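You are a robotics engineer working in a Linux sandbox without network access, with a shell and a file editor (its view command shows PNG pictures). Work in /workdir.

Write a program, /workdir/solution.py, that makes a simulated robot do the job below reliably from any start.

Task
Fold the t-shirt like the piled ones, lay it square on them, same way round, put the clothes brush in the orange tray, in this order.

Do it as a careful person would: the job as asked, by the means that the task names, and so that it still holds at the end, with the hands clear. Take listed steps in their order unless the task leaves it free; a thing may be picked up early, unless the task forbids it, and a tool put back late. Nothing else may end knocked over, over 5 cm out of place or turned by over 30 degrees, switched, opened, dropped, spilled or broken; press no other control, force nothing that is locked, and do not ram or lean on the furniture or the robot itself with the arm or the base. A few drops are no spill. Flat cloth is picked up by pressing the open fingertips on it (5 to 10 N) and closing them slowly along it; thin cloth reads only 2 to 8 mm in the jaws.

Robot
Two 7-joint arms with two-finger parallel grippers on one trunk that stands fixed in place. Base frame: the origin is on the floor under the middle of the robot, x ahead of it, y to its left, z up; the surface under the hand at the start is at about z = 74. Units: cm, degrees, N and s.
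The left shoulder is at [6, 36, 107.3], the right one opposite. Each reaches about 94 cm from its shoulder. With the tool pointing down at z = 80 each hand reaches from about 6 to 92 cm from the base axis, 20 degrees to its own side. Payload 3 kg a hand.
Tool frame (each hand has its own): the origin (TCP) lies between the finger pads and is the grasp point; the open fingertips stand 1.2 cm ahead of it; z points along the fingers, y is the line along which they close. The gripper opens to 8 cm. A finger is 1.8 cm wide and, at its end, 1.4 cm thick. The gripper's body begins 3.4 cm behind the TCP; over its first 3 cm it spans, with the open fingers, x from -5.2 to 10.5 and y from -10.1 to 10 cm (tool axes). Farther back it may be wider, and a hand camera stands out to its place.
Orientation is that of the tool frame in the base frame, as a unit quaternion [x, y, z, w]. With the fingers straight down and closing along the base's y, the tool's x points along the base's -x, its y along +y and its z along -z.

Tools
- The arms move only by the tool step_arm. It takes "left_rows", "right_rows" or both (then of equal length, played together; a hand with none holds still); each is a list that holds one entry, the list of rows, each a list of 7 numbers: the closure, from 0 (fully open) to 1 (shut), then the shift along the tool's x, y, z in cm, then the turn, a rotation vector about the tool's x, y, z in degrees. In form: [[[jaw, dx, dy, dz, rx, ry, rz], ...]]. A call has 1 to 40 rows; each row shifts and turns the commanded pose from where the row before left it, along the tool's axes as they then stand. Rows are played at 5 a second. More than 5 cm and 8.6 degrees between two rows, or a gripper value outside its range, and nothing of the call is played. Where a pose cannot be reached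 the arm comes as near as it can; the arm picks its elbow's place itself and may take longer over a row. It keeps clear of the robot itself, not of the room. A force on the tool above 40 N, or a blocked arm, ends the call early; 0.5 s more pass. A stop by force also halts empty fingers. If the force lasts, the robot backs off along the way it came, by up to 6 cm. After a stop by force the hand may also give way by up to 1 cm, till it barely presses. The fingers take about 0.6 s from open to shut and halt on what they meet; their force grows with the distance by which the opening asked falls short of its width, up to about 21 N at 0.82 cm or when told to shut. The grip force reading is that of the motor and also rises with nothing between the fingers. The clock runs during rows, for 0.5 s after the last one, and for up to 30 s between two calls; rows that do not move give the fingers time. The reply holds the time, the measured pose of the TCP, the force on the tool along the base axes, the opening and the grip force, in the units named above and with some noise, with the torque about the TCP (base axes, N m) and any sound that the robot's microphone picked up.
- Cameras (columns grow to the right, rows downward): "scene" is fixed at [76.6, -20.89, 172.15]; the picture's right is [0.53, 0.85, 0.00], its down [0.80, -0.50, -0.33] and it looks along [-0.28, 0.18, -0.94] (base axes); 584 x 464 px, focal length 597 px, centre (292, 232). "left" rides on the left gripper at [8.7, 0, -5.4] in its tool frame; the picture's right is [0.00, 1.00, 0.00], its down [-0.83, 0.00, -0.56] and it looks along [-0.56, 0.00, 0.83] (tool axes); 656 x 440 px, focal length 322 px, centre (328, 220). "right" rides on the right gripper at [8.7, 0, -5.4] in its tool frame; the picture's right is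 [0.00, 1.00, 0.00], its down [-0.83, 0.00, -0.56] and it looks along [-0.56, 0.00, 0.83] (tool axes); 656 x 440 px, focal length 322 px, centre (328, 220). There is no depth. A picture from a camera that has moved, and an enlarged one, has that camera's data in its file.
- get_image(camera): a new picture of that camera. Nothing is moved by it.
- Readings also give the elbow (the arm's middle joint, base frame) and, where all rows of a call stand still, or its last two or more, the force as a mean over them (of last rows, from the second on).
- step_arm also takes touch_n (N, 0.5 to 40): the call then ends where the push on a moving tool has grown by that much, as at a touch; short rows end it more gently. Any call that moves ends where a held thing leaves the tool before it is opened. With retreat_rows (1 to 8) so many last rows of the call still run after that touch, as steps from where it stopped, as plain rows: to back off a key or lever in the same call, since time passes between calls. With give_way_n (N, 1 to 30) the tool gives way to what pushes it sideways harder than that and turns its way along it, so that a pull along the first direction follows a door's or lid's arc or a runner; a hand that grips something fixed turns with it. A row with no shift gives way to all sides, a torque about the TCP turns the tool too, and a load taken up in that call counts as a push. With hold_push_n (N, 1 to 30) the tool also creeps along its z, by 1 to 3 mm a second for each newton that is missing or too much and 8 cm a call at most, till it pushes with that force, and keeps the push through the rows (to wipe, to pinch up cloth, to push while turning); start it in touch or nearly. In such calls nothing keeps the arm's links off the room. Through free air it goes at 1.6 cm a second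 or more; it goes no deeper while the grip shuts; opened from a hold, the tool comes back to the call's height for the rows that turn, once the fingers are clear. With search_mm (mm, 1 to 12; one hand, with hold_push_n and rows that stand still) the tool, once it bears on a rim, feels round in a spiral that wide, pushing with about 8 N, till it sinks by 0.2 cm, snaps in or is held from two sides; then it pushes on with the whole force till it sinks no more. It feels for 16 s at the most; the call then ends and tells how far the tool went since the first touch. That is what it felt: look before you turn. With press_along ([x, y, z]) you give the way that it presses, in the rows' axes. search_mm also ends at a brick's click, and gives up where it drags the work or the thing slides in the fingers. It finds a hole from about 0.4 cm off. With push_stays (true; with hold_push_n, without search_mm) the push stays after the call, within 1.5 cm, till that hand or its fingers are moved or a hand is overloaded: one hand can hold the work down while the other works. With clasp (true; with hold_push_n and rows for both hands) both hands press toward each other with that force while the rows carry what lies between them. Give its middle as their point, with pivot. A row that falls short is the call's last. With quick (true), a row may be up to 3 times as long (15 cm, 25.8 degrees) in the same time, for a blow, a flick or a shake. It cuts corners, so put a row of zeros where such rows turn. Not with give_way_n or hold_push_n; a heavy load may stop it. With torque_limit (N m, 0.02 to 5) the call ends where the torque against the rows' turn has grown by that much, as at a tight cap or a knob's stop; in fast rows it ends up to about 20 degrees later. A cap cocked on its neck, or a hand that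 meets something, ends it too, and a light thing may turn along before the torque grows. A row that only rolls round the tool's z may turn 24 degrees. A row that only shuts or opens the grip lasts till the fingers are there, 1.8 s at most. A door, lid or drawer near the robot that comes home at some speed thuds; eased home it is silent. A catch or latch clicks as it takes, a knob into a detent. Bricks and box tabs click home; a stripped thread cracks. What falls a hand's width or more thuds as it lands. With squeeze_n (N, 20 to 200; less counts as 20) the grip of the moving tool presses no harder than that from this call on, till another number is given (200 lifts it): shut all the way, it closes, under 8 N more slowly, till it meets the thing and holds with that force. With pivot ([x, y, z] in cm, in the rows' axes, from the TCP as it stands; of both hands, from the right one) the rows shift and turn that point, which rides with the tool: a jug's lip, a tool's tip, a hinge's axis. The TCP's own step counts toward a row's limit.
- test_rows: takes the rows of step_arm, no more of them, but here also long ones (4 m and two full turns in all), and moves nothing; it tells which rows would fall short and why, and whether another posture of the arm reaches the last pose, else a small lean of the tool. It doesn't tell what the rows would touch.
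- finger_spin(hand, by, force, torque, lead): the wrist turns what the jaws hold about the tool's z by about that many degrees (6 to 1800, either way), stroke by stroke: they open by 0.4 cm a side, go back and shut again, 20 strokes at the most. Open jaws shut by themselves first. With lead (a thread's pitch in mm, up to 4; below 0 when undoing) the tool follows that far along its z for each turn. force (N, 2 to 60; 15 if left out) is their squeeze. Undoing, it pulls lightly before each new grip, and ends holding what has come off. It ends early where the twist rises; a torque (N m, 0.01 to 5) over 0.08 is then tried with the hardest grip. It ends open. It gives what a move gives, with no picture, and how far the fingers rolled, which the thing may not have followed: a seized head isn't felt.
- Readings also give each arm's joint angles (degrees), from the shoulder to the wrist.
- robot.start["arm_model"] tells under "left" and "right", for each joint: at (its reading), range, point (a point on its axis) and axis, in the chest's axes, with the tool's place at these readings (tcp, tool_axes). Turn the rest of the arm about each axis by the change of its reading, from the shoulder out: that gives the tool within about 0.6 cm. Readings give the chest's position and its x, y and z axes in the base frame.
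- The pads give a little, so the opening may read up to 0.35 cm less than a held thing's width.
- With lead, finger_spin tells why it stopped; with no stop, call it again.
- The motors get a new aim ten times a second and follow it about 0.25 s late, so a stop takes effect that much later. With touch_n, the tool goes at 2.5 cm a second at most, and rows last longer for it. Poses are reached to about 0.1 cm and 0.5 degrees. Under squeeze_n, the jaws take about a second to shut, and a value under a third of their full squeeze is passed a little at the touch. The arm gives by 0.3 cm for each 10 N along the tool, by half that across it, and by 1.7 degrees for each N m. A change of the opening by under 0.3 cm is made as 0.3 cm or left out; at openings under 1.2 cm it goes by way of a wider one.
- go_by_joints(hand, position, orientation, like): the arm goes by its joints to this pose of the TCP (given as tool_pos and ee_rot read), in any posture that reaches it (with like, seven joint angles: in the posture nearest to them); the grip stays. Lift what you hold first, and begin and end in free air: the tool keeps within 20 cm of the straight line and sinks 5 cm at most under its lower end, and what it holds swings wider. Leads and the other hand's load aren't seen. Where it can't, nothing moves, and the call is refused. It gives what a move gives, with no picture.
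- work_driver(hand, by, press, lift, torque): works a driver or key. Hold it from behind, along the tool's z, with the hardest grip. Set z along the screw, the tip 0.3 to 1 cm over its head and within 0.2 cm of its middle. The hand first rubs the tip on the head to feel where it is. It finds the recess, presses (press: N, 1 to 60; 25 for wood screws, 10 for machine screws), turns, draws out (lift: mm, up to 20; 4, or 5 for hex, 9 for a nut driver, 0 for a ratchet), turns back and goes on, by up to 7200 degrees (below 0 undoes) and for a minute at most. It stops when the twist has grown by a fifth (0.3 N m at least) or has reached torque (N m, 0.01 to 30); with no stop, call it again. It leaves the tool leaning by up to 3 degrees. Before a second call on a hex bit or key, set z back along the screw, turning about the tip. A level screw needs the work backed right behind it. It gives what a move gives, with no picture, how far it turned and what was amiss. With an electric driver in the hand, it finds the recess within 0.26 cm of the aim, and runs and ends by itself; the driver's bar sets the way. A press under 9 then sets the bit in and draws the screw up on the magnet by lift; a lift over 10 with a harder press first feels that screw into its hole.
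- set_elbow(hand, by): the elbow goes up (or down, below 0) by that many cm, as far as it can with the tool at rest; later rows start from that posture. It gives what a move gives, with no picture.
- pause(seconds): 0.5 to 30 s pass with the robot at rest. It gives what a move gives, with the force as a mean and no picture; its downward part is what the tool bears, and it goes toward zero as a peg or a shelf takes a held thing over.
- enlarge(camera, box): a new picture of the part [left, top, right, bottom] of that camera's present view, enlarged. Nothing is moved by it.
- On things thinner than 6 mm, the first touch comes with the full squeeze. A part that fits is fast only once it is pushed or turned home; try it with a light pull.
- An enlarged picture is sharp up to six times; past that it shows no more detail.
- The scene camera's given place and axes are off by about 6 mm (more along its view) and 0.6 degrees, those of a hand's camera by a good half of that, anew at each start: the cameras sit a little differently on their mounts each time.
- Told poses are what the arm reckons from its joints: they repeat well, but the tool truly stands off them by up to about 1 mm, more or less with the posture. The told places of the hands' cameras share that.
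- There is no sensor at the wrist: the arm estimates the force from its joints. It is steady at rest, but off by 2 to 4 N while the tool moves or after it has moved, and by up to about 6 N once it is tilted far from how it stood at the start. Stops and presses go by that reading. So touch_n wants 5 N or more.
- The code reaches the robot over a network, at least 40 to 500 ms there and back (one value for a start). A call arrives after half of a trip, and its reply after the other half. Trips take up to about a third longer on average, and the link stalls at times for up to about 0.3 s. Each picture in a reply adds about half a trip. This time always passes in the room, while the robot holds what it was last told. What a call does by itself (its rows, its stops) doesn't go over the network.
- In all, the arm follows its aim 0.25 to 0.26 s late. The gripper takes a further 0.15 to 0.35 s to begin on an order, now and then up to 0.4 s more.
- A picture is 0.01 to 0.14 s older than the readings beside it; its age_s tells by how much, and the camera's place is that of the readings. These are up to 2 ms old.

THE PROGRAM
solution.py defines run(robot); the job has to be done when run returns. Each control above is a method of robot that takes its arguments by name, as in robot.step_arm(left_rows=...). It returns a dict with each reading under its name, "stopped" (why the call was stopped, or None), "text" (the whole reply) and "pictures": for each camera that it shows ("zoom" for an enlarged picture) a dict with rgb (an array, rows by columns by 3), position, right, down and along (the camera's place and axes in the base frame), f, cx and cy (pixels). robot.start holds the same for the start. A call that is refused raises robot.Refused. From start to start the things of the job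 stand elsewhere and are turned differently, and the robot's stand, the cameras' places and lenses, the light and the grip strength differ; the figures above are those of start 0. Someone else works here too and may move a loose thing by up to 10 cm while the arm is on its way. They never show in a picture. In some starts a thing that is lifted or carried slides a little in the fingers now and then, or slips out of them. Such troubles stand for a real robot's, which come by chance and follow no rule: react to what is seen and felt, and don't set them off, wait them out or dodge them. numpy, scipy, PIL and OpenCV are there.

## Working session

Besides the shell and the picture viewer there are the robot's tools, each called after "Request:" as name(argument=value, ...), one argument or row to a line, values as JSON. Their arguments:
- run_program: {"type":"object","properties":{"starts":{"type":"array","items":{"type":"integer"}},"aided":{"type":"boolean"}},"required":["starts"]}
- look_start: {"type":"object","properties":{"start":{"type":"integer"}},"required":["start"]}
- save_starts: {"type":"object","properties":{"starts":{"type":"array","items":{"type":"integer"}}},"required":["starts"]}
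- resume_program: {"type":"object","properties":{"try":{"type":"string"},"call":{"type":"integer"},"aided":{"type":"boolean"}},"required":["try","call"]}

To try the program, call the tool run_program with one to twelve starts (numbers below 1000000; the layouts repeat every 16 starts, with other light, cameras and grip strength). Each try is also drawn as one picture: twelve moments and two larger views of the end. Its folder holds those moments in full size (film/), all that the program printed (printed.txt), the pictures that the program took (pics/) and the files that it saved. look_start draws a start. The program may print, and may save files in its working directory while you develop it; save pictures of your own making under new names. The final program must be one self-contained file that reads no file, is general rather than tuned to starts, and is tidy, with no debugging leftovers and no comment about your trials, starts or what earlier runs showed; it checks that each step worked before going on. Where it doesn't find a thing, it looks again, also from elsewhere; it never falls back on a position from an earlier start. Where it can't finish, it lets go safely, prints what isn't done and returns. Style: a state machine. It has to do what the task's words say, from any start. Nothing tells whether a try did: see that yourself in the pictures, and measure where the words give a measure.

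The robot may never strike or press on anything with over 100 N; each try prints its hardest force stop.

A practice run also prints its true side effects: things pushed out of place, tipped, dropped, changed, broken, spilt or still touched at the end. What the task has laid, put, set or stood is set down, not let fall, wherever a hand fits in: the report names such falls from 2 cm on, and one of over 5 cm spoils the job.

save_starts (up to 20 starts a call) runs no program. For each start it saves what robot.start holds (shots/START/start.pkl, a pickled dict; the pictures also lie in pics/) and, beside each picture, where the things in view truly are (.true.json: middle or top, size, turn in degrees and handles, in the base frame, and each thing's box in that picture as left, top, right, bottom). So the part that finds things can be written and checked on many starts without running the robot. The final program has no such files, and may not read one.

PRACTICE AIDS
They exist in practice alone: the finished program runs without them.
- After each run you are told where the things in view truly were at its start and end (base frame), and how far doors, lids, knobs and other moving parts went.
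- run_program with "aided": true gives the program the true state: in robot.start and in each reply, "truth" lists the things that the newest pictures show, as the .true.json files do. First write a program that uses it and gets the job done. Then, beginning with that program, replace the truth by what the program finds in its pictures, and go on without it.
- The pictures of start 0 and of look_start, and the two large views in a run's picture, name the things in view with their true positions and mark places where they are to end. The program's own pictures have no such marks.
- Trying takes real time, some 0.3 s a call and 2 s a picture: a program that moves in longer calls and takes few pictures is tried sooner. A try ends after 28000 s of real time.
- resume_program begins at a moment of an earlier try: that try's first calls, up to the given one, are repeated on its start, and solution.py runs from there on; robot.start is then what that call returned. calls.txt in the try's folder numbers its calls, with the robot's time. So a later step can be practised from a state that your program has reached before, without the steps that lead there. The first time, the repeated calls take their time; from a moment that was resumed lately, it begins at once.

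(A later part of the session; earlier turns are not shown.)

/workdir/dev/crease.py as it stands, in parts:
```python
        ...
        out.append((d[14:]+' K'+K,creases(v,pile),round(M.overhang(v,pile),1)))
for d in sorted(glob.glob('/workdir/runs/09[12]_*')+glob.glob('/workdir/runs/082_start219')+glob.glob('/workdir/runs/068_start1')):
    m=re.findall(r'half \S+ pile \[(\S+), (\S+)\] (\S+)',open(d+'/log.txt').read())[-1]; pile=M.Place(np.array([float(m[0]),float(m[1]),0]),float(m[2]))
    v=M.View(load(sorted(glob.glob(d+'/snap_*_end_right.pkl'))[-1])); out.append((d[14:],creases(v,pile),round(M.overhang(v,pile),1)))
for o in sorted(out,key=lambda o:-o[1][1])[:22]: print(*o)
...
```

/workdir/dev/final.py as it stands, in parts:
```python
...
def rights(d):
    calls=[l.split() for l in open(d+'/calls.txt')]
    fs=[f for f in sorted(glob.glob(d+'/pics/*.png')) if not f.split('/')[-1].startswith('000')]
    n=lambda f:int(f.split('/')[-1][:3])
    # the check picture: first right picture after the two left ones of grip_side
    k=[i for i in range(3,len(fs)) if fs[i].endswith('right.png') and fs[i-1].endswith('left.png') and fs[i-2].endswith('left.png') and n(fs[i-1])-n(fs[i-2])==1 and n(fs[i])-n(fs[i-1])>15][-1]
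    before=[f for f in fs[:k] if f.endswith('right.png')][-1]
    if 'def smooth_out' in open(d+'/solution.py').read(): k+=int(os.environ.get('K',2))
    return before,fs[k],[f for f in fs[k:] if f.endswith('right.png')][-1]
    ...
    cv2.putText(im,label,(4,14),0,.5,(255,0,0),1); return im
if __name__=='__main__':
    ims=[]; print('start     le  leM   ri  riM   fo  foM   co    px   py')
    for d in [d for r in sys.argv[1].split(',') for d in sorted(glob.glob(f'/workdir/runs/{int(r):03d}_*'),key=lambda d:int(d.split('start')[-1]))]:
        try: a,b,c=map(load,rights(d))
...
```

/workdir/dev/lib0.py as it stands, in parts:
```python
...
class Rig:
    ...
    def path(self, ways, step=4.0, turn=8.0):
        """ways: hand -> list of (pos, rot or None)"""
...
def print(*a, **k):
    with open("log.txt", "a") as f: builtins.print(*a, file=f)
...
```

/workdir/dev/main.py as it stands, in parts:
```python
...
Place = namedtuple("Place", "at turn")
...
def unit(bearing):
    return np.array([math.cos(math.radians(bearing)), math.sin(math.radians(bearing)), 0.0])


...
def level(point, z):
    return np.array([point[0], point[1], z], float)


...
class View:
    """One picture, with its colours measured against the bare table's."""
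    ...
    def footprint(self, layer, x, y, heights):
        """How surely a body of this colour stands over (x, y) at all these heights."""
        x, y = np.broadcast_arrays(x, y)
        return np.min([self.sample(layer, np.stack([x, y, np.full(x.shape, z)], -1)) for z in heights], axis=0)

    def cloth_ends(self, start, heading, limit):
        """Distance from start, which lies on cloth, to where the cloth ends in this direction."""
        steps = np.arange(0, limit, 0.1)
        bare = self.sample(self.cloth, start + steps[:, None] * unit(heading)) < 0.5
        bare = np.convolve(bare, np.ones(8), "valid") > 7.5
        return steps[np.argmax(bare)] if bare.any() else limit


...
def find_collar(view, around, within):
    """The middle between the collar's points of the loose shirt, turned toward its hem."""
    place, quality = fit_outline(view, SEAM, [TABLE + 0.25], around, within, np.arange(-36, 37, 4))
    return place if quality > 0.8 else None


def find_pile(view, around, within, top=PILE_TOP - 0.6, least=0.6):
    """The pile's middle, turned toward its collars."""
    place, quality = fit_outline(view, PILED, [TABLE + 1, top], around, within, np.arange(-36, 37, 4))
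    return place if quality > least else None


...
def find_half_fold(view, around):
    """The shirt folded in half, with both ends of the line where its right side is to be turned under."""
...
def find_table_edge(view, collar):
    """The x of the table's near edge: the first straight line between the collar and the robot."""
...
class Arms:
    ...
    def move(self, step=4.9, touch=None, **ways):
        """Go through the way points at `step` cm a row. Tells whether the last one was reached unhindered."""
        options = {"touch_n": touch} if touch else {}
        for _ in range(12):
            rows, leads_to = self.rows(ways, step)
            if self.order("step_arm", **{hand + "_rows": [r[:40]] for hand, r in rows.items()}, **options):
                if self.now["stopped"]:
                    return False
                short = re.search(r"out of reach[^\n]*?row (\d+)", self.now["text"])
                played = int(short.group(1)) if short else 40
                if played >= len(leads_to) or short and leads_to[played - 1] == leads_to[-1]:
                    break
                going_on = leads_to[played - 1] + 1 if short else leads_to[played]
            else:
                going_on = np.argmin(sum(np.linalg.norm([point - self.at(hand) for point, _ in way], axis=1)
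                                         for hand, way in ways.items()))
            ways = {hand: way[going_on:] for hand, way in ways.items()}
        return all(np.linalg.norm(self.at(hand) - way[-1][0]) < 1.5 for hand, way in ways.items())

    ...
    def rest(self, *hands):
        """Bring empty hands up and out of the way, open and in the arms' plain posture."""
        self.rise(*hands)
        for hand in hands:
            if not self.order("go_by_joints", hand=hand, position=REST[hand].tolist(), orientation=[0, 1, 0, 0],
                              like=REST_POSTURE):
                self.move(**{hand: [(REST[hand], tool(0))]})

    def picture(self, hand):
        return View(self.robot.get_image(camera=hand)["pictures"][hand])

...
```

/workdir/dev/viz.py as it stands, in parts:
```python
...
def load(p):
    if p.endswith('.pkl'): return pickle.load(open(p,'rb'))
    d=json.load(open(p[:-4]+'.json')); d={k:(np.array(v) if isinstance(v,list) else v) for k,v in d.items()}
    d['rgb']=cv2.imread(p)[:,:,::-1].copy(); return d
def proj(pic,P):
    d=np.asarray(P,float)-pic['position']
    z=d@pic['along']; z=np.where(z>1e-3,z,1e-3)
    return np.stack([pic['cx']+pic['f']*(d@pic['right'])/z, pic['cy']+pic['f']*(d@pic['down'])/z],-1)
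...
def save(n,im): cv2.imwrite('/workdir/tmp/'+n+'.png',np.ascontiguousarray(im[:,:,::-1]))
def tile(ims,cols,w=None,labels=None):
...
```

Request:
run_program(
  starts=[244,245,246,247,248,249,250,251,252,253,254,255],
)

```text
start 244: the program ran to its end; ended at 317 s after 163 calls; force stops 0; side effects: none; picture: runs/093_start244/film.png
truly, at the start (base frame, cm): purple t-shirt middle [55.3, -23.1, 75.1], its own corners (two of the hem, then the upper outer ends) [[53.7, -9.2, 77.4], [85.3, -19.0, 74.2], [46.4, 7.5, 74.1], [55.7, -56.5, 74.1]], the middle of its top edge [33.6, -28.7, 74.2], 53% lying open; clothes brush middle [48.0, 19.1, 75.8], turned 22.0 degrees; crew tray top [72.0, 20.0, 74.4], turned -90.0 degrees; orange tray middle [72.0, 20.0, 75.7], turned -90.0 degrees
truly, at the end (base frame, cm): purple t-shirt middle [51.8, -78.5, 81.3], its own corners (two of the hem, then the upper outer ends) [[64.1, -73.7, 80.0], [63.0, -78.6, 80.0], [55.2, -77.5, 80.0], [59.4, -81.9, 81.3]], the middle of its top edge [70.3, -76.0, 80.0], 27% lying open; clothes brush middle [72.2, 20.2, 76.2], turned 90.0 degrees; crew tray top [72.2, 20.0, 74.4], turned -90.0 degrees; orange tray middle [72.2, 20.0, 75.7], turned -90.0 degrees
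The job is done.

start 245: the program ran to its end; ended at 386 s after 181 calls; force stops 0; side effects: none; picture: runs/093_start245/film.png
truly, at the start (base frame, cm): purple t-shirt middle [51.8, -19.4, 75.1], its own corners (two of the hem, then the upper outer ends) [[50.0, -5.6, 77.4], [81.7, -15.1, 74.2], [42.6, 11.1, 74.1], [52.4, -52.8, 74.1]], the middle of its top edge [30.2, -25.2, 74.2], 53% lying open; clothes brush middle [55.6, 33.0, 75.8], turned 79.0 degrees; crew tray top [67.0, 25.0, 74.4], turned -90.0 degrees; orange tray middle [67.0, 25.0, 75.7], turned -90.0 degrees
truly, at the end (base frame, cm): purple t-shirt middle [42.9, -69.5, 81.0], its own corners (two of the hem, then the upper outer ends) [[55.8, -61.1, 80.3], [54.2, -67.3, 80.0], [48.2, -69.4, 80.0], [48.3, -72.3, 81.0]], the middle of its top edge [60.5, -65.3, 80.0], 28% lying open; clothes brush middle [66.9, 25.4, 76.2], turned 90.0 degrees; crew tray top [67.0, 25.0, 74.4], turned -90.0 degrees; orange tray middle [67.0, 25.0, 75.7], turned -90.0 degrees; folded purple t-shirt middle [45.1, -68.7, 78.9], turned -82.0 degrees; folded purple t-shirt middle [45.1, -68.1, 76.9], turned -81.0 degrees; folded purple t-shirt middle [45.0, -68.7, 75.0], turned -83.0 degrees
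The job is done.

start 246: the program ran to its end; ended at 315 s after 166 calls; force stops 0; side effects: none; picture: runs/093_start246/film.png
truly, at the start (base frame, cm): purple t-shirt middle [56.8, -29.4, 75.1], its own corners (two of the hem, then the upper outer ends) [[55.0, -15.6, 77.4], [86.7, -25.1, 74.2], [47.6, 1.1, 74.1], [57.4, -62.8, 74.1]], the middle of its top edge [35.2, -35.2, 74.2], 53% lying open; clothes brush middle [46.6, 9.2, 75.8], turned -176.0 degrees; crew tray top [72.0, 15.0, 74.4], turned -90.0 degrees; orange tray middle [72.0, 15.0, 75.7], turned -90.0 degrees
truly, at the end (base frame, cm): purple t-shirt middle [53.6, -78.8, 81.2], its own corners (two of the hem, then the upper outer ends) [[66.1, -74.9, 80.0], [64.1, -78.8, 80.0], [58.2, -78.1, 80.0], [61.0, -82.6, 82.2]], the middle of its top edge [72.1, -77.5, 80.0], 27% lying open; clothes brush middle [72.9, 14.7, 76.2], turned -90.0 degrees; crew tray top [72.5, 14.9, 74.4], turned -90.0 degrees
The job is done.

start 247: the program ran to its end; ended at 433 s after 206 calls; force stops 0; side effects: none; picture: runs/093_start247/film.png
truly, at the start (base frame, cm): purple t-shirt middle [61.8, -24.4, 75.1], its own corners (two of the hem, then the upper outer ends) [[60.0, -10.6, 77.4], [91.7, -20.1, 74.2], [52.6, 6.1, 74.1], [62.4, -57.8, 74.1]], the middle of its top edge [40.2, -30.2, 74.2], 53% lying open; clothes brush middle [60.7, 17.6, 75.8], turned -176.0 degrees; crew tray top [77.0, 20.0, 74.4], turned -90.0 degrees; orange tray middle [77.0, 20.0, 75.7], turned -90.0 degrees
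truly, at the end (base frame, cm): purple t-shirt middle [63.8, -74.7, 81.3], its own corners (two of the hem, then the upper outer ends) [[76.3, -73.2, 80.0], [74.7, -74.9, 80.0], [69.5, -73.4, 80.0], [70.6, -79.5, 81.2]], the middle of its top edge [82.2, -75.7, 80.0], 27% lying open; clothes brush middle [74.2, 19.1, 76.2], turned -90.0 degrees; crew tray top [75.1, 20.0, 74.4], turned -90.0 degrees
The job is done.

start 248: the program ran to its end; ended at 329 s after 171 calls; force stops 0; side effects: none; picture: runs/093_start248/film.png
truly, at the start (base frame, cm): purple t-shirt middle [55.5, -27.8, 75.1], its own corners (two of the hem, then the upper outer ends) [[53.8, -14.0, 77.4], [85.5, -23.6, 74.2], [46.4, 2.7, 74.1], [56.0, -61.2, 74.1]], the middle of its top edge [33.9, -33.5, 74.2], 53% lying open; clothes brush middle [41.2, 13.8, 75.8], turned -49.0 degrees; crew tray top [72.0, 15.0, 74.4], turned -90.0 degrees; orange tray middle [72.0, 15.0, 75.7], turned -90.0 degrees
truly, at the end (base frame, cm): purple t-shirt middle [53.6, -84.0, 81.1], its own corners (two of the hem, then the upper outer ends) [[64.1, -79.3, 80.2], [63.5, -83.4, 80.3], [58.2, -83.2, 80.0], [60.8, -85.8, 81.2]], the middle of its top edge [72.7, -81.9, 80.0], 29% lying open; clothes brush middle [72.4, 14.0, 76.2], turned -90.0 degrees; crew tray top [72.2, 14.9, 74.4], turned -90.0 degrees
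The job is done.

start 249: the program ran to its end; ended at 329 s after 176 calls; force stops 0; side effects: none; picture: runs/093_start249/film.png
truly, at the start (base frame, cm): purple t-shirt middle [56.8, -19.4, 75.1], its own corners (two of the hem, then the upper outer ends) [[55.0, -5.6, 77.4], [86.7, -15.1, 74.2], [47.6, 11.1, 74.1], [57.4, -52.8, 74.1]], the middle of its top edge [35.2, -25.2, 74.2], 53% lying open; clothes brush middle [55.2, 24.8, 75.8], turned 75.0 degrees; crew tray top [72.0, 25.0, 74.4], turned -90.0 degrees; orange tray middle [72.0, 25.0, 75.7], turned -90.0 degrees
truly, at the end (base frame, cm): purple t-shirt middle [57.8, -73.2, 81.1], its own corners (two of the hem, then the upper outer ends) [[72.8, -65.9, 81.3], [77.8, -76.1, 79.6], [60.4, -72.0, 80.0], [62.0, -76.1, 80.5]], the middle of its top edge [72.4, -69.8, 81.0], 27% lying open; clothes brush middle [70.5, 24.2, 76.2], turned 90.0 degrees; crew tray top [71.0, 24.9, 74.4], turned -90.0 degrees; orange tray middle [71.0, 24.9, 75.7], turned -90.0 degrees; folded purple t-shirt middle [58.3, -71.5, 78.9], turned -83.0 degrees; folded purple t-shirt middle [58.3, -71.0, 76.9], turned -82.0 degrees
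The job is done.

start 250: the program ran to its end; ended at 329 s after 175 calls; force stops 0; side effects: none; picture: runs/093_start250/film.png
truly, at the start (base frame, cm): purple t-shirt middle [51.8, -14.4, 75.1], its own corners (two of the hem, then the upper outer ends) [[50.1, -0.6, 77.4], [81.7, -10.1, 74.2], [42.6, 16.1, 74.1], [52.4, -47.8, 74.1]], the middle of its top edge [30.2, -20.2, 74.2], 53% lying open; clothes brush middle [53.4, 28.4, 75.8], turned 71.0 degrees; crew tray top [67.0, 30.0, 74.4], turned -90.0 degrees; orange tray middle [67.0, 30.0, 75.7], turned -90.0 degrees
truly, at the end (base frame, cm): purple t-shirt middle [50.5, -68.4, 81.1], its own corners (two of the hem, then the upper outer ends) [[61.9, -64.6, 80.1], [60.7, -67.9, 80.0], [56.2, -69.2, 80.0], [57.0, -72.9, 80.9]], the middle of its top edge [69.1, -66.6, 80.0], 28% lying open; clothes brush middle [67.5, 29.8, 76.2], turned 90.0 degrees; crew tray top [67.2, 29.7, 74.4], turned -90.0 degrees; orange tray middle [67.2, 29.7, 75.7], turned -90.0 degrees; folded purple t-shirt middle [52.4, -66.0, 78.9], turned -95.0 degrees; folded purple t-shirt middle [52.5, -65.5, 76.9], turned -94.0 degrees; folded purple t-shirt middle [51.9, -66.0, 75.0], turned -97.0 degrees
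The job is done.

start 251: the program ran to its end; ended at 363 s after 163 calls; force stops 0; side effects: none; picture: runs/093_start251/film.png
truly, at the start (base frame, cm): purple t-shirt middle [46.8, -24.4, 75.1], its own corners (two of the hem, then the upper outer ends) [[45.0, -10.6, 77.4], [76.7, -20.1, 74.2], [37.6, 6.1, 74.1], [47.4, -57.8, 74.1]], the middle of its top edge [25.2, -30.2, 74.2], 53% lying open; clothes brush middle [38.0, 24.7, 75.8], turned 9.0 degrees; crew tray top [62.0, 20.0, 74.4], turned -90.0 degrees; orange tray middle [62.0, 20.0, 75.7], turned -90.0 degrees
truly, at the end (base frame, cm): purple t-shirt middle [48.5, -78.7, 81.2], its own corners (two of the hem, then the upper outer ends) [[58.5, -75.5, 80.8], [58.8, -79.5, 80.0], [51.9, -78.6, 80.0], [56.2, -81.2, 80.6]], the middle of its top edge [67.5, -78.5, 80.0], 28% lying open; clothes brush middle [62.4, 19.5, 76.2], turned 90.0 degrees; crew tray top [62.2, 19.8, 74.4], turned -90.0 degrees; orange tray middle [62.2, 19.8, 75.7], turned -90.0 degrees
The job is done.

start 252: the program ran to its end; ended at 341 s after 178 calls; force stops 0; side effects: none; picture: runs/093_start252/film.png
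truly, at the start (base frame, cm): purple t-shirt middle [51.8, -34.4, 75.1], its own corners (two of the hem, then the upper outer ends) [[50.0, -20.6, 77.4], [81.7, -30.1, 74.2], [42.6, -3.9, 74.1], [52.4, -67.8, 74.1]], the middle of its top edge [30.2, -40.2, 74.2], 53% lying open; clothes brush middle [38.6, 11.5, 75.8], turned -23.0 degrees; crew tray top [67.0, 10.0, 74.4], turned -90.0 degrees; orange tray middle [67.0, 10.0, 75.7], turned -90.0 degrees
truly, at the end (base frame, cm): purple t-shirt middle [44.8, -87.7, 81.1], its own corners (two of the hem, then the upper outer ends) [[56.4, -84.3, 80.0], [54.7, -86.4, 80.0], [50.0, -85.7, 80.0], [52.3, -90.0, 81.1]], the middle of its top edge [64.3, -86.8, 80.0], 28% lying open; clothes brush middle [65.9, 9.6, 76.3], turned -90.0 degrees; crew tray top [66.6, 10.1, 74.4], turned -90.0 degrees
The job is done.

start 253: the program ran to its end; ended at 383 s after 183 calls; force stops 0; side effects: none; picture: runs/093_start253/film.png
truly, at the start (base frame, cm): purple t-shirt middle [46.8, -14.4, 75.1], its own corners (two of the hem, then the upper outer ends) [[45.1, -0.6, 77.4], [76.7, -10.1, 74.2], [37.6, 16.1, 74.1], [47.4, -47.8, 74.1]], the middle of its top edge [25.2, -20.2, 74.2], 53% lying open; clothes brush middle [28.9, 25.3, 75.8], turned -168.0 degrees; crew tray top [62.0, 30.0, 74.4], turned -90.0 degrees; orange tray middle [62.0, 30.0, 75.7], turned -90.0 degrees
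truly, at the end (base frame, cm): purple t-shirt middle [39.9, -67.7, 81.1], its own corners (two of the hem, then the upper outer ends) [[52.2, -65.3, 80.0], [50.0, -69.0, 80.4], [45.0, -67.8, 80.0], [46.2, -71.8, 82.0]], the middle of its top edge [58.6, -70.2, 80.0], 28% lying open; clothes brush middle [61.7, 29.7, 76.2], turned -89.0 degrees; crew tray top [61.7, 30.1, 74.4], turned -90.0 degrees; orange tray middle [61.7, 30.1, 75.7], turned -90.0 degrees; folded purple t-shirt middle [43.2, -67.5, 78.9], turned -101.0 degrees; folded purple t-shirt middle [43.4, -66.9, 76.9], turned -100.0 degrees; folded purple t-shirt middle [42.8, -67.1, 75.0], turned -102.0 degrees
The job is done.

start 254: the program ran to its end; ended at 321 s after 165 calls; force stops 0; side effects: none; picture: runs/093_start254/film.png
truly, at the start (base frame, cm): purple t-shirt middle [61.8, -24.4, 75.1], its own corners (two of the hem, then the upper outer ends) [[60.0, -10.6, 77.4], [91.7, -20.1, 74.2], [52.6, 6.1, 74.1], [62.4, -57.8, 74.1]], the middle of its top edge [40.2, -30.2, 74.2], 53% lying open; clothes brush middle [47.9, 17.1, 75.8], turned -75.0 degrees; crew tray top [77.0, 20.0, 74.4], turned -90.0 degrees; orange tray middle [77.0, 20.0, 75.7], turned -90.0 degrees
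truly, at the end (base frame, cm): purple t-shirt middle [52.9, -74.0, 81.1], its own corners (two of the hem, then the upper outer ends) [[65.4, -72.0, 80.2], [62.3, -73.7, 80.1], [57.7, -73.6, 80.0], [60.1, -79.1, 80.6]], the middle of its top edge [71.7, -75.8, 80.0], 28% lying open; clothes brush middle [76.4, 19.5, 76.2], turned -90.0 degrees; crew tray top [76.5, 19.9, 74.4], turned -90.0 degrees; folded purple t-shirt middle [55.4, -73.7, 78.9], turned -100.0 degrees
The job is done.

start 255: the program ran to its end; ended at 396 s after 167 calls; force stops 0; side effects: none; picture: runs/093_start255/film.png
truly, at the start (base frame, cm): purple t-shirt middle [62.5, -27.8, 75.1], its own corners (two of the hem, then the upper outer ends) [[60.8, -14.0, 77.4], [92.5, -23.6, 74.2], [53.4, 2.7, 74.3], [63.0, -61.2, 74.1]], the middle of its top edge [40.9, -33.5, 74.2], 53% lying open; clothes brush middle [56.6, 5.9, 75.8], turned -3.0 degrees; crew tray top [77.0, 15.0, 74.4], turned -90.0 degrees; orange tray middle [77.0, 15.0, 75.7], turned -90.0 degrees
truly, at the end (base frame, cm): purple t-shirt middle [57.6, -79.9, 81.2], its own corners (two of the hem, then the upper outer ends) [[68.2, -76.3, 80.5], [69.4, -79.5, 80.0], [63.0, -76.9, 80.0], [66.1, -82.1, 81.0]], the middle of its top edge [75.9, -76.7, 80.0], 28% lying open; clothes brush middle [77.7, 15.6, 76.2], turned -90.0 degrees; crew tray top [77.3, 14.9, 74.4], turned -90.0 degrees
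The job is done.
```

```bash
cd /workdir/dev; python3 final.py 93 back
```

```text
start     le  leM   ri  riM   fo  foM   co    px   py
093_244  13.9 15.0 14.6 14.9 17.5 17.7 19.4  1.5  0.3
093_245  14.4 15.0 13.8 14.3 18.0 18.8 18.0  0.4  0.1
093_246  13.6 14.6 13.9 14.1 17.5 18.2 18.8  0.5 -0.4
093_247  13.7 15.1 13.4 13.6 17.5 17.6 19.2  1.5 -0.1
093_248  13.6 14.0 15.3 15.6 17.5 17.6 18.4  1.9 -1.2
093_249  13.8 14.8 15.6 15.7 17.6 17.7 18.7 -1.4 -0.6
093_250  13.4 14.4 15.2 15.3 17.6 18.5 19.5  1.0 -0.4
093_251  13.8 14.4 14.0 14.6 17.4 17.5 18.7  1.9 -0.0
093_252  13.9 14.4 14.1 14.3 18.1 18.9 18.4  0.6 -1.1
093_253  14.3 15.0 14.1 14.6 18.3 19.1 17.7  0.2 -0.1
093_254  14.0 14.5 13.6 13.8 17.7 18.3 17.8  0.6  0.2
093_255  13.2 14.0 15.2 15.3 17.6 17.9 19.1  1.6 -1.2
```

View /workdir/tmp/a.png

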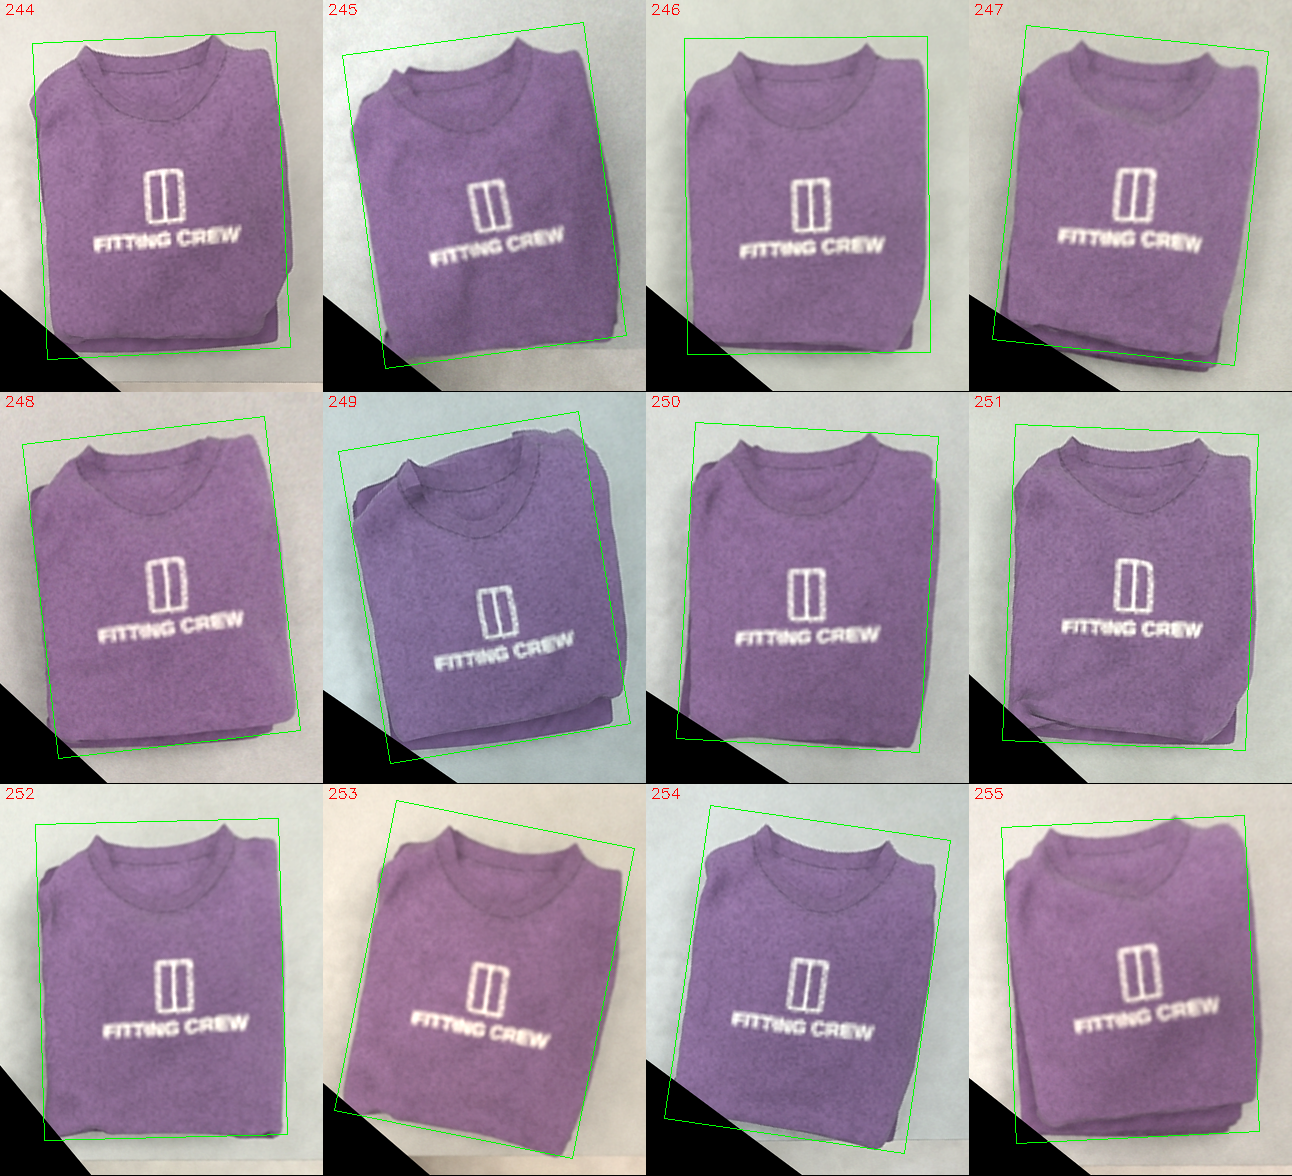

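```bash
cd /workdir/dev; python3 - <<'E'
import json,glob
for f in sorted(glob.glob('/workdir/shots/2/pics/*.true.json')+glob.glob('/workdir/shots/2/*.true.json')):
    T=json.load(open(f)); T=T if isinstance(T,list) else T.get('things',T)
    print(f)
    for t in T:
        if 'fold' in t['name'] or 'pile' in t['name'] or t['name']=='purple t-shirt': print('  ',{k:v for k,v in t.items() if k not in('box','px')})
E
cat > ends.py <<'E'
from final import *
import re
def own_end(v,pile):
    al,ac=np.meshgrid(np.arange(-21,-11,0.1),np.arange(-12,12.1,0.4))
    P=pile.at+al[...,None]*M.unit(pile.turn)+ac[...,None]*M.unit(pile.turn+90)
    g=v.footprint(v.light[...,1],P[...,0],P[...,1],[81.3]); return g
def pics(d):
    if os.path.exists(d+'/log.txt'):
        m=re.findall(r'half \S+ pile \[(\S+), (\S+)\] (\S+)',open(d+'/log.txt').read())[-1]; pile=M.Place(np.array([float(m[0]),float(m[1]),0]),float(m[2]))
        return pile,load(sorted(glob.glob(d+'/snap_*_end_right.pkl'))[-1])
    a,b,c=map(load,rights(d)); return M.find_pile(M.View(a),np.array([53,-37,0]),14),b
if __name__=='__main__':
  ims=[]
  for d in [d for r in sys.argv[1].split(',') for d in sorted(glob.glob(f'/workdir/runs/{int(r):03d}_*'),key=lambda d:int(d.split('start')[-1]))]:
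    pile,p=pics(d); v=M.View(p); S=10
    def strip(a0,a1,z):
        ac,al=np.meshgrid(np.arange(16.5,-16.5,-1/S),np.arange(a1,a0,-1/S))
        P=pile.at+al[...,None]*M.unit(pile.turn)+ac[...,None]*M.unit(pile.turn+90)+[0,0,z]
        uv=(proj(p,P)-.5).astype(np.float32); im=cv2.remap(p['rgb'],uv[...,0],uv[...,1],cv2.INTER_CUBIC)
        return im
    im=np.vstack([strip(12,21,80.4),strip(-21,-12,81.0)]); im=np.clip(im*(170/np.median(im[95:110,100:230,2])),0,255).astype(np.uint8)
    for a,c in ((17.1,(0,255,0)),(19.6,(255,0,0))): cv2.line(im,(0,int((21-a)*S)),(30,int((21-a)*S)),c,1); cv2.line(im,(300,int((21-a)*S)),(330,int((21-a)*S)),c,1)
    for a,c in ((-18.2,(0,255,0)),(-15.7,(255,0,0))): cv2.line(im,(0,int(90+(-12-a)*S)),(30,int(90+(-12-a)*S)),c,1); cv2.line(im,(300,int(90+(-12-a)*S)),(330,int(90+(-12-a)*S)),c,1)
    im[89:91]=0; cv2.putText(im,d.split('start')[1],(140,80),0,.5,(255,255,0),1); ims.append(im)
    if 'truth' in p and p['truth']:
        t=[t for t in p['truth'] if t['name']=='folded purple t-shirt']
        if t and d.endswith(('2','3')): print(d[14:],[np.round([(np.array(x['centre'])-pile.at)@M.unit(pile.turn),(np.array(x['centre'])-pile.at)@M.unit(pile.turn+90)],1).tolist() for x in t])
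  save('a',tile(ims,4))
E
python3 ends.py 93,92
```

```text
/workdir/shots/2/pics/000_left.true.json
   {'name': 'purple t-shirt', 'centre': [61.8, -19.4, 75.1], 'corners': [[91.7, -15.1, 74.2], [54.7, 12.8, 74.3], [38.7, -33.2, 74.2], [63.8, -52.7, 74.1]], 'top_z': 79.8, 'own_corners': [[60.0, -5.6, 77.4], [91.7, -15.1, 74.2], [52.6, 11.1, 74.1], [62.4, -52.8, 74.1]], 'lies_open': 0.53, 'neck': [40.2, -25.2, 74.2]}
/workdir/shots/2/pics/000_right.true.json
   {'name': 'purple t-shirt', 'centre': [61.8, -19.4, 75.1], 'corners': [[91.7, -15.1, 74.2], [54.7, 12.8, 74.3], [38.7, -33.2, 74.2], [63.8, -52.7, 74.1]], 'top_z': 79.8, 'own_corners': [[60.0, -5.6, 77.4], [91.7, -15.1, 74.2], [52.6, 11.1, 74.1], [62.4, -52.8, 74.1]], 'lies_open': 0.53, 'neck': [40.2, -25.2, 74.2]}
/workdir/shots/2/pics/000_scene.true.json
   {'name': 'purple t-shirt', 'centre': [61.8, -19.4, 75.1], 'corners': [[91.7, -15.1, 74.2], [54.7, 12.8, 74.3], [38.7, -33.2, 74.2], [63.8, -52.7, 74.1]], 'top_z': 79.8, 'own_corners': [[60.0, -5.6, 77.4], [91.7, -15.1, 74.2], [52.6, 11.1, 74.1], [62.4, -52.8, 74.1]], 'lies_open': 0.53, 'neck': [40.2, -25.2, 74.2]}
```

View /workdir/tmp/a.png

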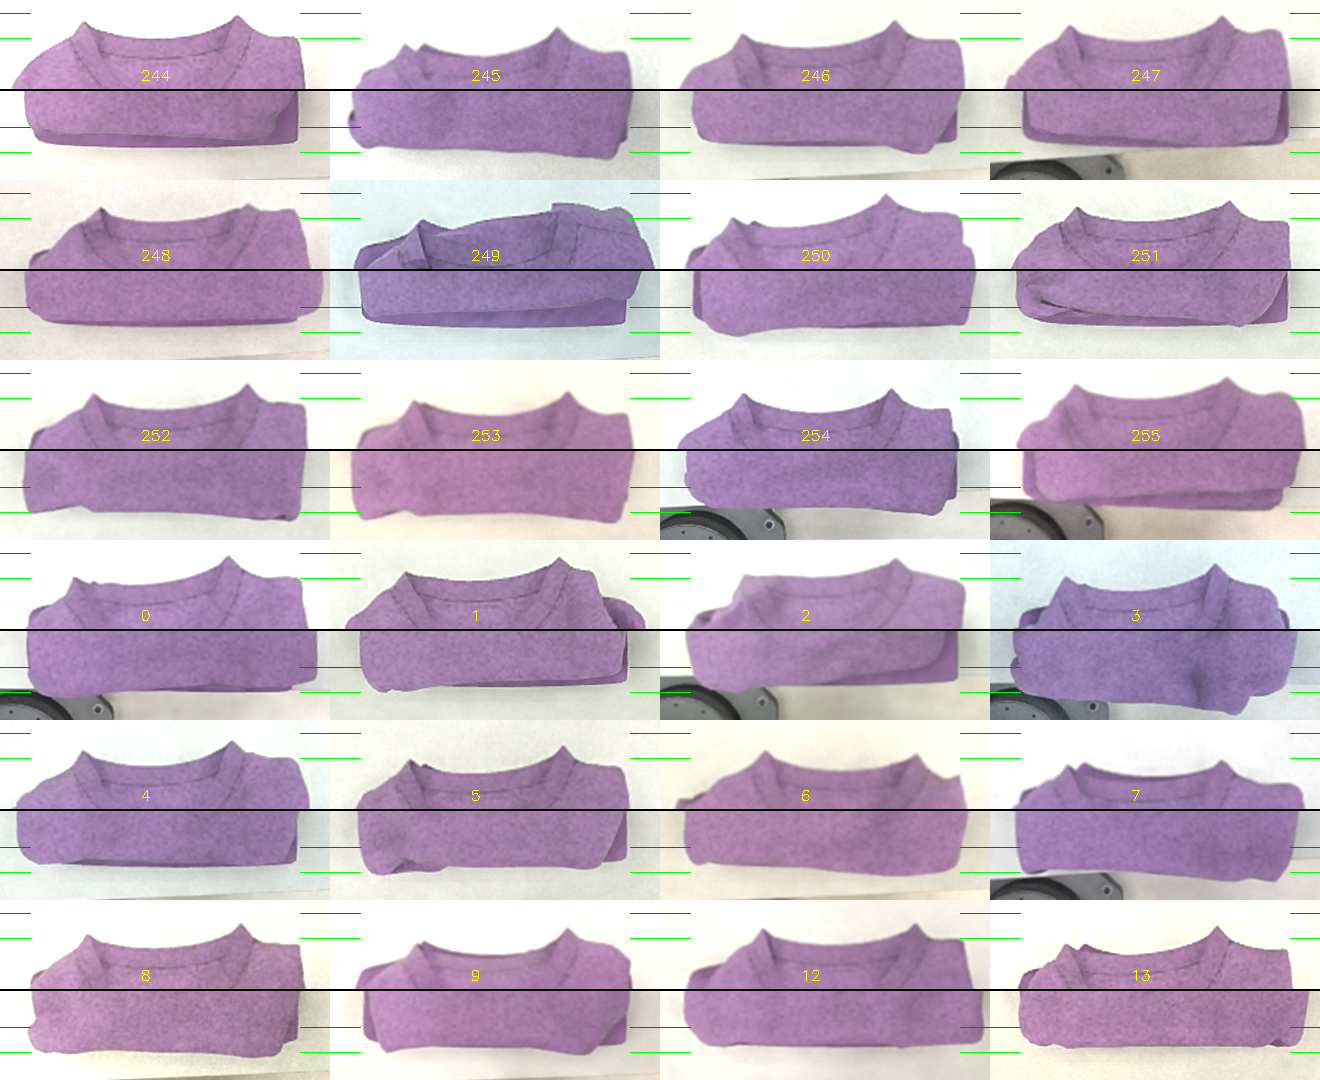

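```bash
cd /workdir/dev; cat > /tmp/h.py <<'E'
import sys; sys.path.insert(0,'/workdir/dev')
from ends import *
R=[];Q=[]
for d in sorted(glob.glob('/workdir/runs/09[12]_*')):
    pile,p=pics(d); g=load(sorted(glob.glob(d+'/snap_*fetch_pile_right.pkl'))[-1])
    rel=lambda c:np.array([(np.array(c)-pile.at)@M.unit(pile.turn),(np.array(c)-pile.at)@M.unit(pile.turn+90)])
    t=[t for t in g['truth'] if t['name']=='folded purple t-shirt']
    if d.endswith('092_start4'): print(t, [x['name'] for x in g['truth']]); print([x for x in p['truth'] if x['name']=='purple t-shirt'])
    if len(t)==3: R.append([rel(x['centre']) for x in t])
    s=[x for x in p['truth'] if x['name']=='purple t-shirt'][0]; c=np.array([rel(k) for k in s['corners']])
    Q.append([*rel(s['neck']),c[:,0].max(),c[:,0].min(),c[:,1].max(),c[:,1].min()])
print(np.mean(R,0).round(2),np.std(R,0).round(2)); Q=np.array(Q); print(np.median(Q[:12],0).round(1),np.median(Q[12:],0).round(1),Q[12:].std(0).round(1))
d='/workdir/runs/093_start249'; print(open(d+'/calls.txt').read().replace('\n','; ').replace(' s ',' ').replace('step_arm','S').replace('get_image','I').replace('go_by_joints','G')[400:1100])
fs=sorted(glob.glob(d+'/pics/*.png')); print([f.split('/')[-1][:-4] for f in fs])
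E
python3 /tmp/h.py
```

```text
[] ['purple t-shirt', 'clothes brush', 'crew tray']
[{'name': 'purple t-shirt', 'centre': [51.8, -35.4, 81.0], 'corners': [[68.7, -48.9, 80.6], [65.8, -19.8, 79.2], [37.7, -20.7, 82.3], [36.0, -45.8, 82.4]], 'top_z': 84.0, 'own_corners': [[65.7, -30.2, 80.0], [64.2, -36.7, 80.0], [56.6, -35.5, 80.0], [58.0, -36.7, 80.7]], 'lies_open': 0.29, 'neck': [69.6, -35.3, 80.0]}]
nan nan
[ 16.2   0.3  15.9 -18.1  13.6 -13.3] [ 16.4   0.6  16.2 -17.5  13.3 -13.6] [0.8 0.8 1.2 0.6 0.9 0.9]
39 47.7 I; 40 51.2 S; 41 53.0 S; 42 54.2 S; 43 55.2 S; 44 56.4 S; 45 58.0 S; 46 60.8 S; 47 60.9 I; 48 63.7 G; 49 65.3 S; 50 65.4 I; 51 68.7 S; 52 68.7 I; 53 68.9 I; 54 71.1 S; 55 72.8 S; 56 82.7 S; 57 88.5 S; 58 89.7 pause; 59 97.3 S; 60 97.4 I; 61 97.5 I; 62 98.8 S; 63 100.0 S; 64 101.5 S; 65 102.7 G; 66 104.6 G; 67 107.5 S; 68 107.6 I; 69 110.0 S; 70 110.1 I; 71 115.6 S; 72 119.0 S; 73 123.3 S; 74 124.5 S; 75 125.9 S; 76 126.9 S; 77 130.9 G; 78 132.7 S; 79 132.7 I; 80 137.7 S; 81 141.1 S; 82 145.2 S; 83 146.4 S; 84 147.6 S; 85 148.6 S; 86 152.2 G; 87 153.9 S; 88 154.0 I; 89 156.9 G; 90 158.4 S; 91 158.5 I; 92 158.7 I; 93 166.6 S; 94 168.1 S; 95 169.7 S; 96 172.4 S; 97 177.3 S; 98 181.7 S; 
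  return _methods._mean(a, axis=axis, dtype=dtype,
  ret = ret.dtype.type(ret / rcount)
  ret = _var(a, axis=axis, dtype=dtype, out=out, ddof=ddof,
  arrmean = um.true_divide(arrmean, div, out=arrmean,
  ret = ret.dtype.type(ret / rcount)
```

```bash
cd /workdir/dev; cat > /tmp/h.py <<'E'
import sys; sys.path.insert(0,'/workdir/dev')
from ends import *
R=[]
for d in sorted(glob.glob('/workdir/runs/09[12]_*')):
    pile,p=pics(d); rel=lambda c:np.array([(np.array(c)-pile.at)@M.unit(pile.turn),(np.array(c)-pile.at)@M.unit(pile.turn+90)])
    for f in sorted(glob.glob(d+'/snap_*'))[::-1]:
        if 'fetch' in f: break
        t=[t for t in load(f)['truth'] if t['name']=='folded purple t-shirt']
        if len(t)==3:
            if not R: print(f,t)
            R.append([rel(x['centre']) for x in t]); break
if R: print(len(R),np.mean(R,0).round(2),np.std(R,0).round(2))
for f in glob.glob('/workdir/shots/*/pics/*.true.json'):
    T=json.load(open(f)); t=[t for t in T if 'folded' in t['name'] or 'pile' in t['name']]
    if t: print(f,t); break
d='/workdir/runs/093_start249'
ims=[load(f'{d}/pics/{n}.png')['rgb'] for n in ('005_right','063_left','064_right','074_left','075_right','083_left')]
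save('a',tile(ims,3,w=440))
E
python3 /tmp/h.py 2>&1 | cut -c1-900
```

```text
/workdir/runs/091_start219/snap_27_endside_left.pkl [{'name': 'folded purple t-shirt', 'centre': [51.8, -35.0, 78.9], 'size': [28.6, 37.2, 2.0], 'yaw': -94.0, 'tilt': 0, 'foot_top_z': [77.9, 79.9]}, {'name': 'folded purple t-shirt', 'centre': [51.9, -34.5, 76.9], 'size': [28.6, 37.2, 2.0], 'yaw': -93.0, 'tilt': 0, 'foot_top_z': [76.0, 77.9]}, {'name': 'folded purple t-shirt', 'centre': [51.3, -35.1, 75.0], 'size': [28.6, 37.2, 2.0], 'yaw': -95.0, 'tilt': 0, 'foot_top_z': [74.0, 76.0]}]
24 [[-0.18  0.1 ]
 [-0.35  0.27]
 [-0.88 -0.34]] [[0.29 0.32]
 [0.37 0.59]
 [0.38 0.58]]
Traceback (most recent call last):
  File "/tmp/h.py", line 14, in <module>
    T=json.load(open(f)); t=[t for t in T if 'folded' in t['name'] or 'pile' in t['name']]
                                                         ~^^^^^^^^
TypeError: string indices must be integers, not 'str'
```

View /workdir/tmp/a.png

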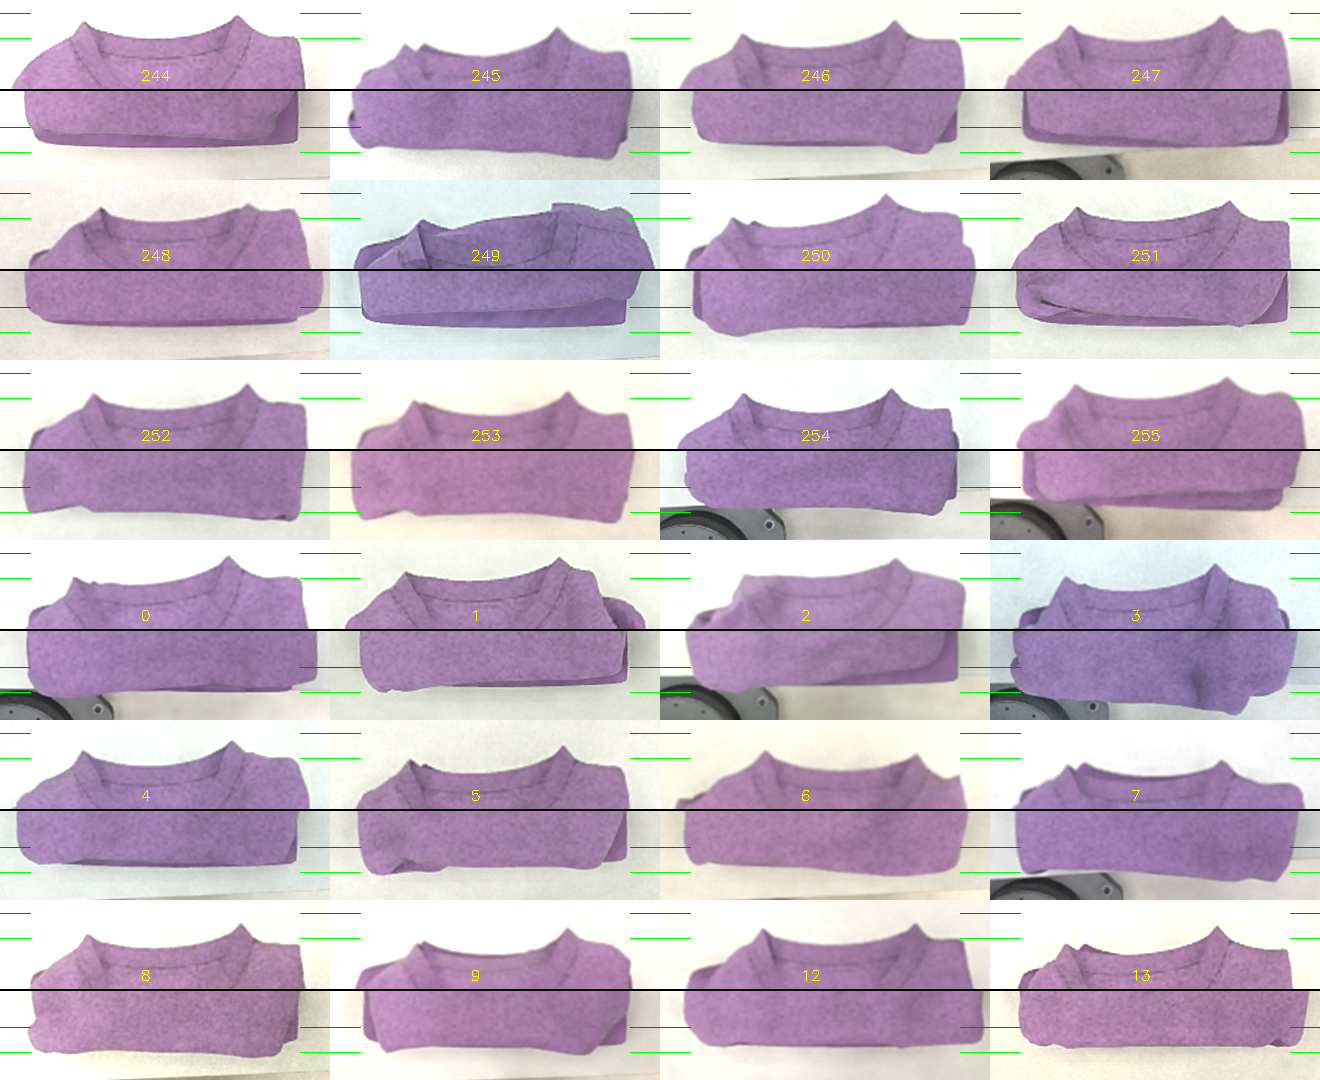

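```bash
cd /workdir/dev; cat > /tmp/h.py <<'E'
import sys; sys.path.insert(0,'/workdir/dev')
from ends import *
d='/workdir/runs/093_start249'
P=[load(f'{d}/pics/{n}.png') for n in ('005_right','063_left','064_right','074_left','075_right','083_left')]
for n in ('063_left','064_right','074_left','075_right'):
    p=load(f'{d}/pics/{n}.png'); print(n,p['position'])
v=M.View(P[0]); c=M.find_collar(v,M.MIDDLE_PART,22); e=M.find_table_edge(v,c); print(c,e)
x=max(e-.3,28)
for p,side in ((P[3],1),(P[4],-1)):
    st=np.array([x+13.1,10.5+side*19.7,74.25]); print(st[0]-M.View(p).cloth_ends(st,180,14)-5.6-x)
print(M.find_half_fold(M.View(P[5]),np.array([x,10.5,0])))
save('a',tile([p['rgb'] for p in P],3,w=440))
E
python3 /tmp/h.py 2>&1 | cut -c1-900
```

```text
063_left [31.05  0.37 93.49]
064_right [ 35.73 -51.08  93.54]
074_left [31.86 32.18 86.84]
075_right [ 31.83 -11.23  86.44]
Place(at=array([ 32.02444137, -25.4074434 ,   0.        ]), turn=np.float64(5.2414470963434034)) 29.424441373747165
-3.5000000000000036
-2.900000000000002
HalfFold(seam_end=array([29.6946751, -1.5855473,  0.       ]), fold_end=array([60.0596751, -1.3855473,  0.       ]), length=np.float64(33.600658645911174), askew=np.float64(0.09999999999999964))
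```

View /workdir/tmp/a.png

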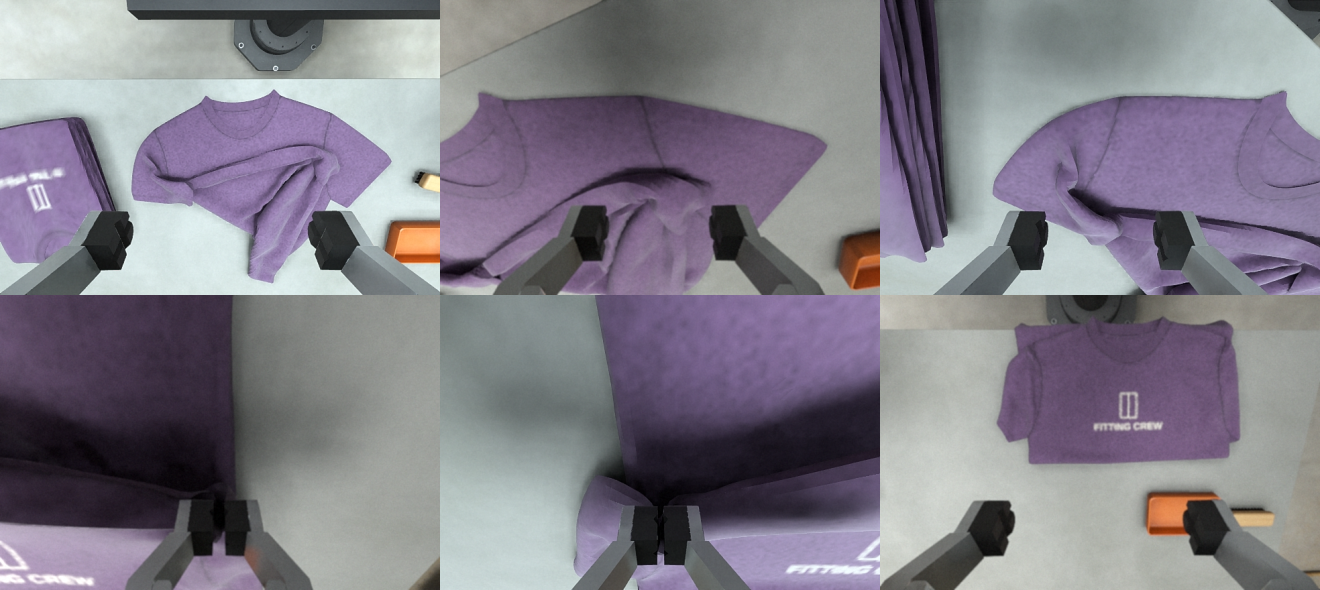

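```bash
cd /workdir/dev; cat > miss.py <<'E'
from ends import *
def misses(d):
    fs=[f for f in sorted(glob.glob(d+'/pics/*.png')) if not f.split('/')[-1].startswith('000')]; out=[]
    for a,b in zip(fs,fs[1:]):
        if a.endswith('left.png') and b.endswith('right.png'):
            pa,pb=(json.load(open(f[:-4]+'.json')) for f in (a,b))
            if abs(pa['position'][2]-86.6)<1.5 and abs(pb['position'][2]-86.6)<1.5 and pa['position'][1]>20:
                m=[];sat=[]
                for f,side in ((a,1),(b,-1)):
                    p=load(f); h=p['position']+[8.7,0,0]; st=M.level(h+[2,-2*side,0],74.25); v=M.View(p)
                    m.append(st[0]-v.cloth_ends(st,180,14)-5.6-(h[0]-11.1)); v.cloth=np.ones_like(v.cloth); sat.append(st[0]-v.cloth_ends(st,180,14)-5.6-(h[0]-11.1))
                out.append((round(np.mean(m),1),round(np.mean(sat),1)))
    return out
if __name__=='__main__':
  for r in sys.argv[1].split(','):
    print(r,*[d.split('start')[1]+':'+','.join(f'{a}({b})' for a,b in misses(d)) for d in sorted(glob.glob(f'/workdir/runs/{int(r):03d}_*'),key=lambda d:int(d.split('start')[-1]))])
E
python3 miss.py 89,90,91,92,93
```

```text
89 232:2.0(-3.2) 233:2.3(-3.2) 234:0.4(-4.0) 235:1.1(-3.9) 236:1.9(-3.9) 237:1.3(-3.9) 238:1.6(-3.3) 239:1.2(-3.3) 240:0.9(-3.2) 241:-1.7(-3.9) 242:2.5(-3.3) 243:0.3(-3.2)
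90 0:0.5(-3.2) 1:-1.6(-3.9) 2:0.2(-3.2) 3:-3.3(-3.3) 4:1.2(-3.4) 5:-1.2(-4.0) 6:1.9(-3.2) 7:-3.3(-3.3) 8:1.6(-3.2) 9:-0.1(-3.3) 10:-0.5(-3.9) 11:-1.9(-3.9)
91 219:0.6(-3.9) 224:0.3(-3.2) 226:-0.2(-3.3) 232:2.3(-3.3) 233:2.2(-3.4) 234:1.2(-4.0) 236:4.0(-3.9) 239:0.7(-3.2) 240:1.3(-3.2) 241:0.6(-3.9) 242:1.7(-3.2) 243:0.2(-3.2)
92 0:3.1(-3.3),1.7(-3.2) 1:1.9(-3.9) 2:2.9(-3.2) 3:2.6(-3.2) 4:0.2(-3.4) 5:-0.8(-3.9) 6:1.7(-3.2) 7:2.9(-3.2),-0.6(-3.2) 8:2.5(-3.3) 9:0.4(-3.4) 12:0.9(-3.8) 13:0.2(-4.0)
93 244:-0.2(-3.2) 245:-0.8(-4.0) 246:2.2(-3.3) 247:0.4(-3.3) 248:3.2(-3.2),2.6(-3.2) 249:-3.5(-3.5) 250:0.2(-3.9) 251:1.4(-3.9) 252:-0.9(-3.9) 253:0.2(-3.9) 254:2.8(-3.2) 255:1.9(-3.3)
```

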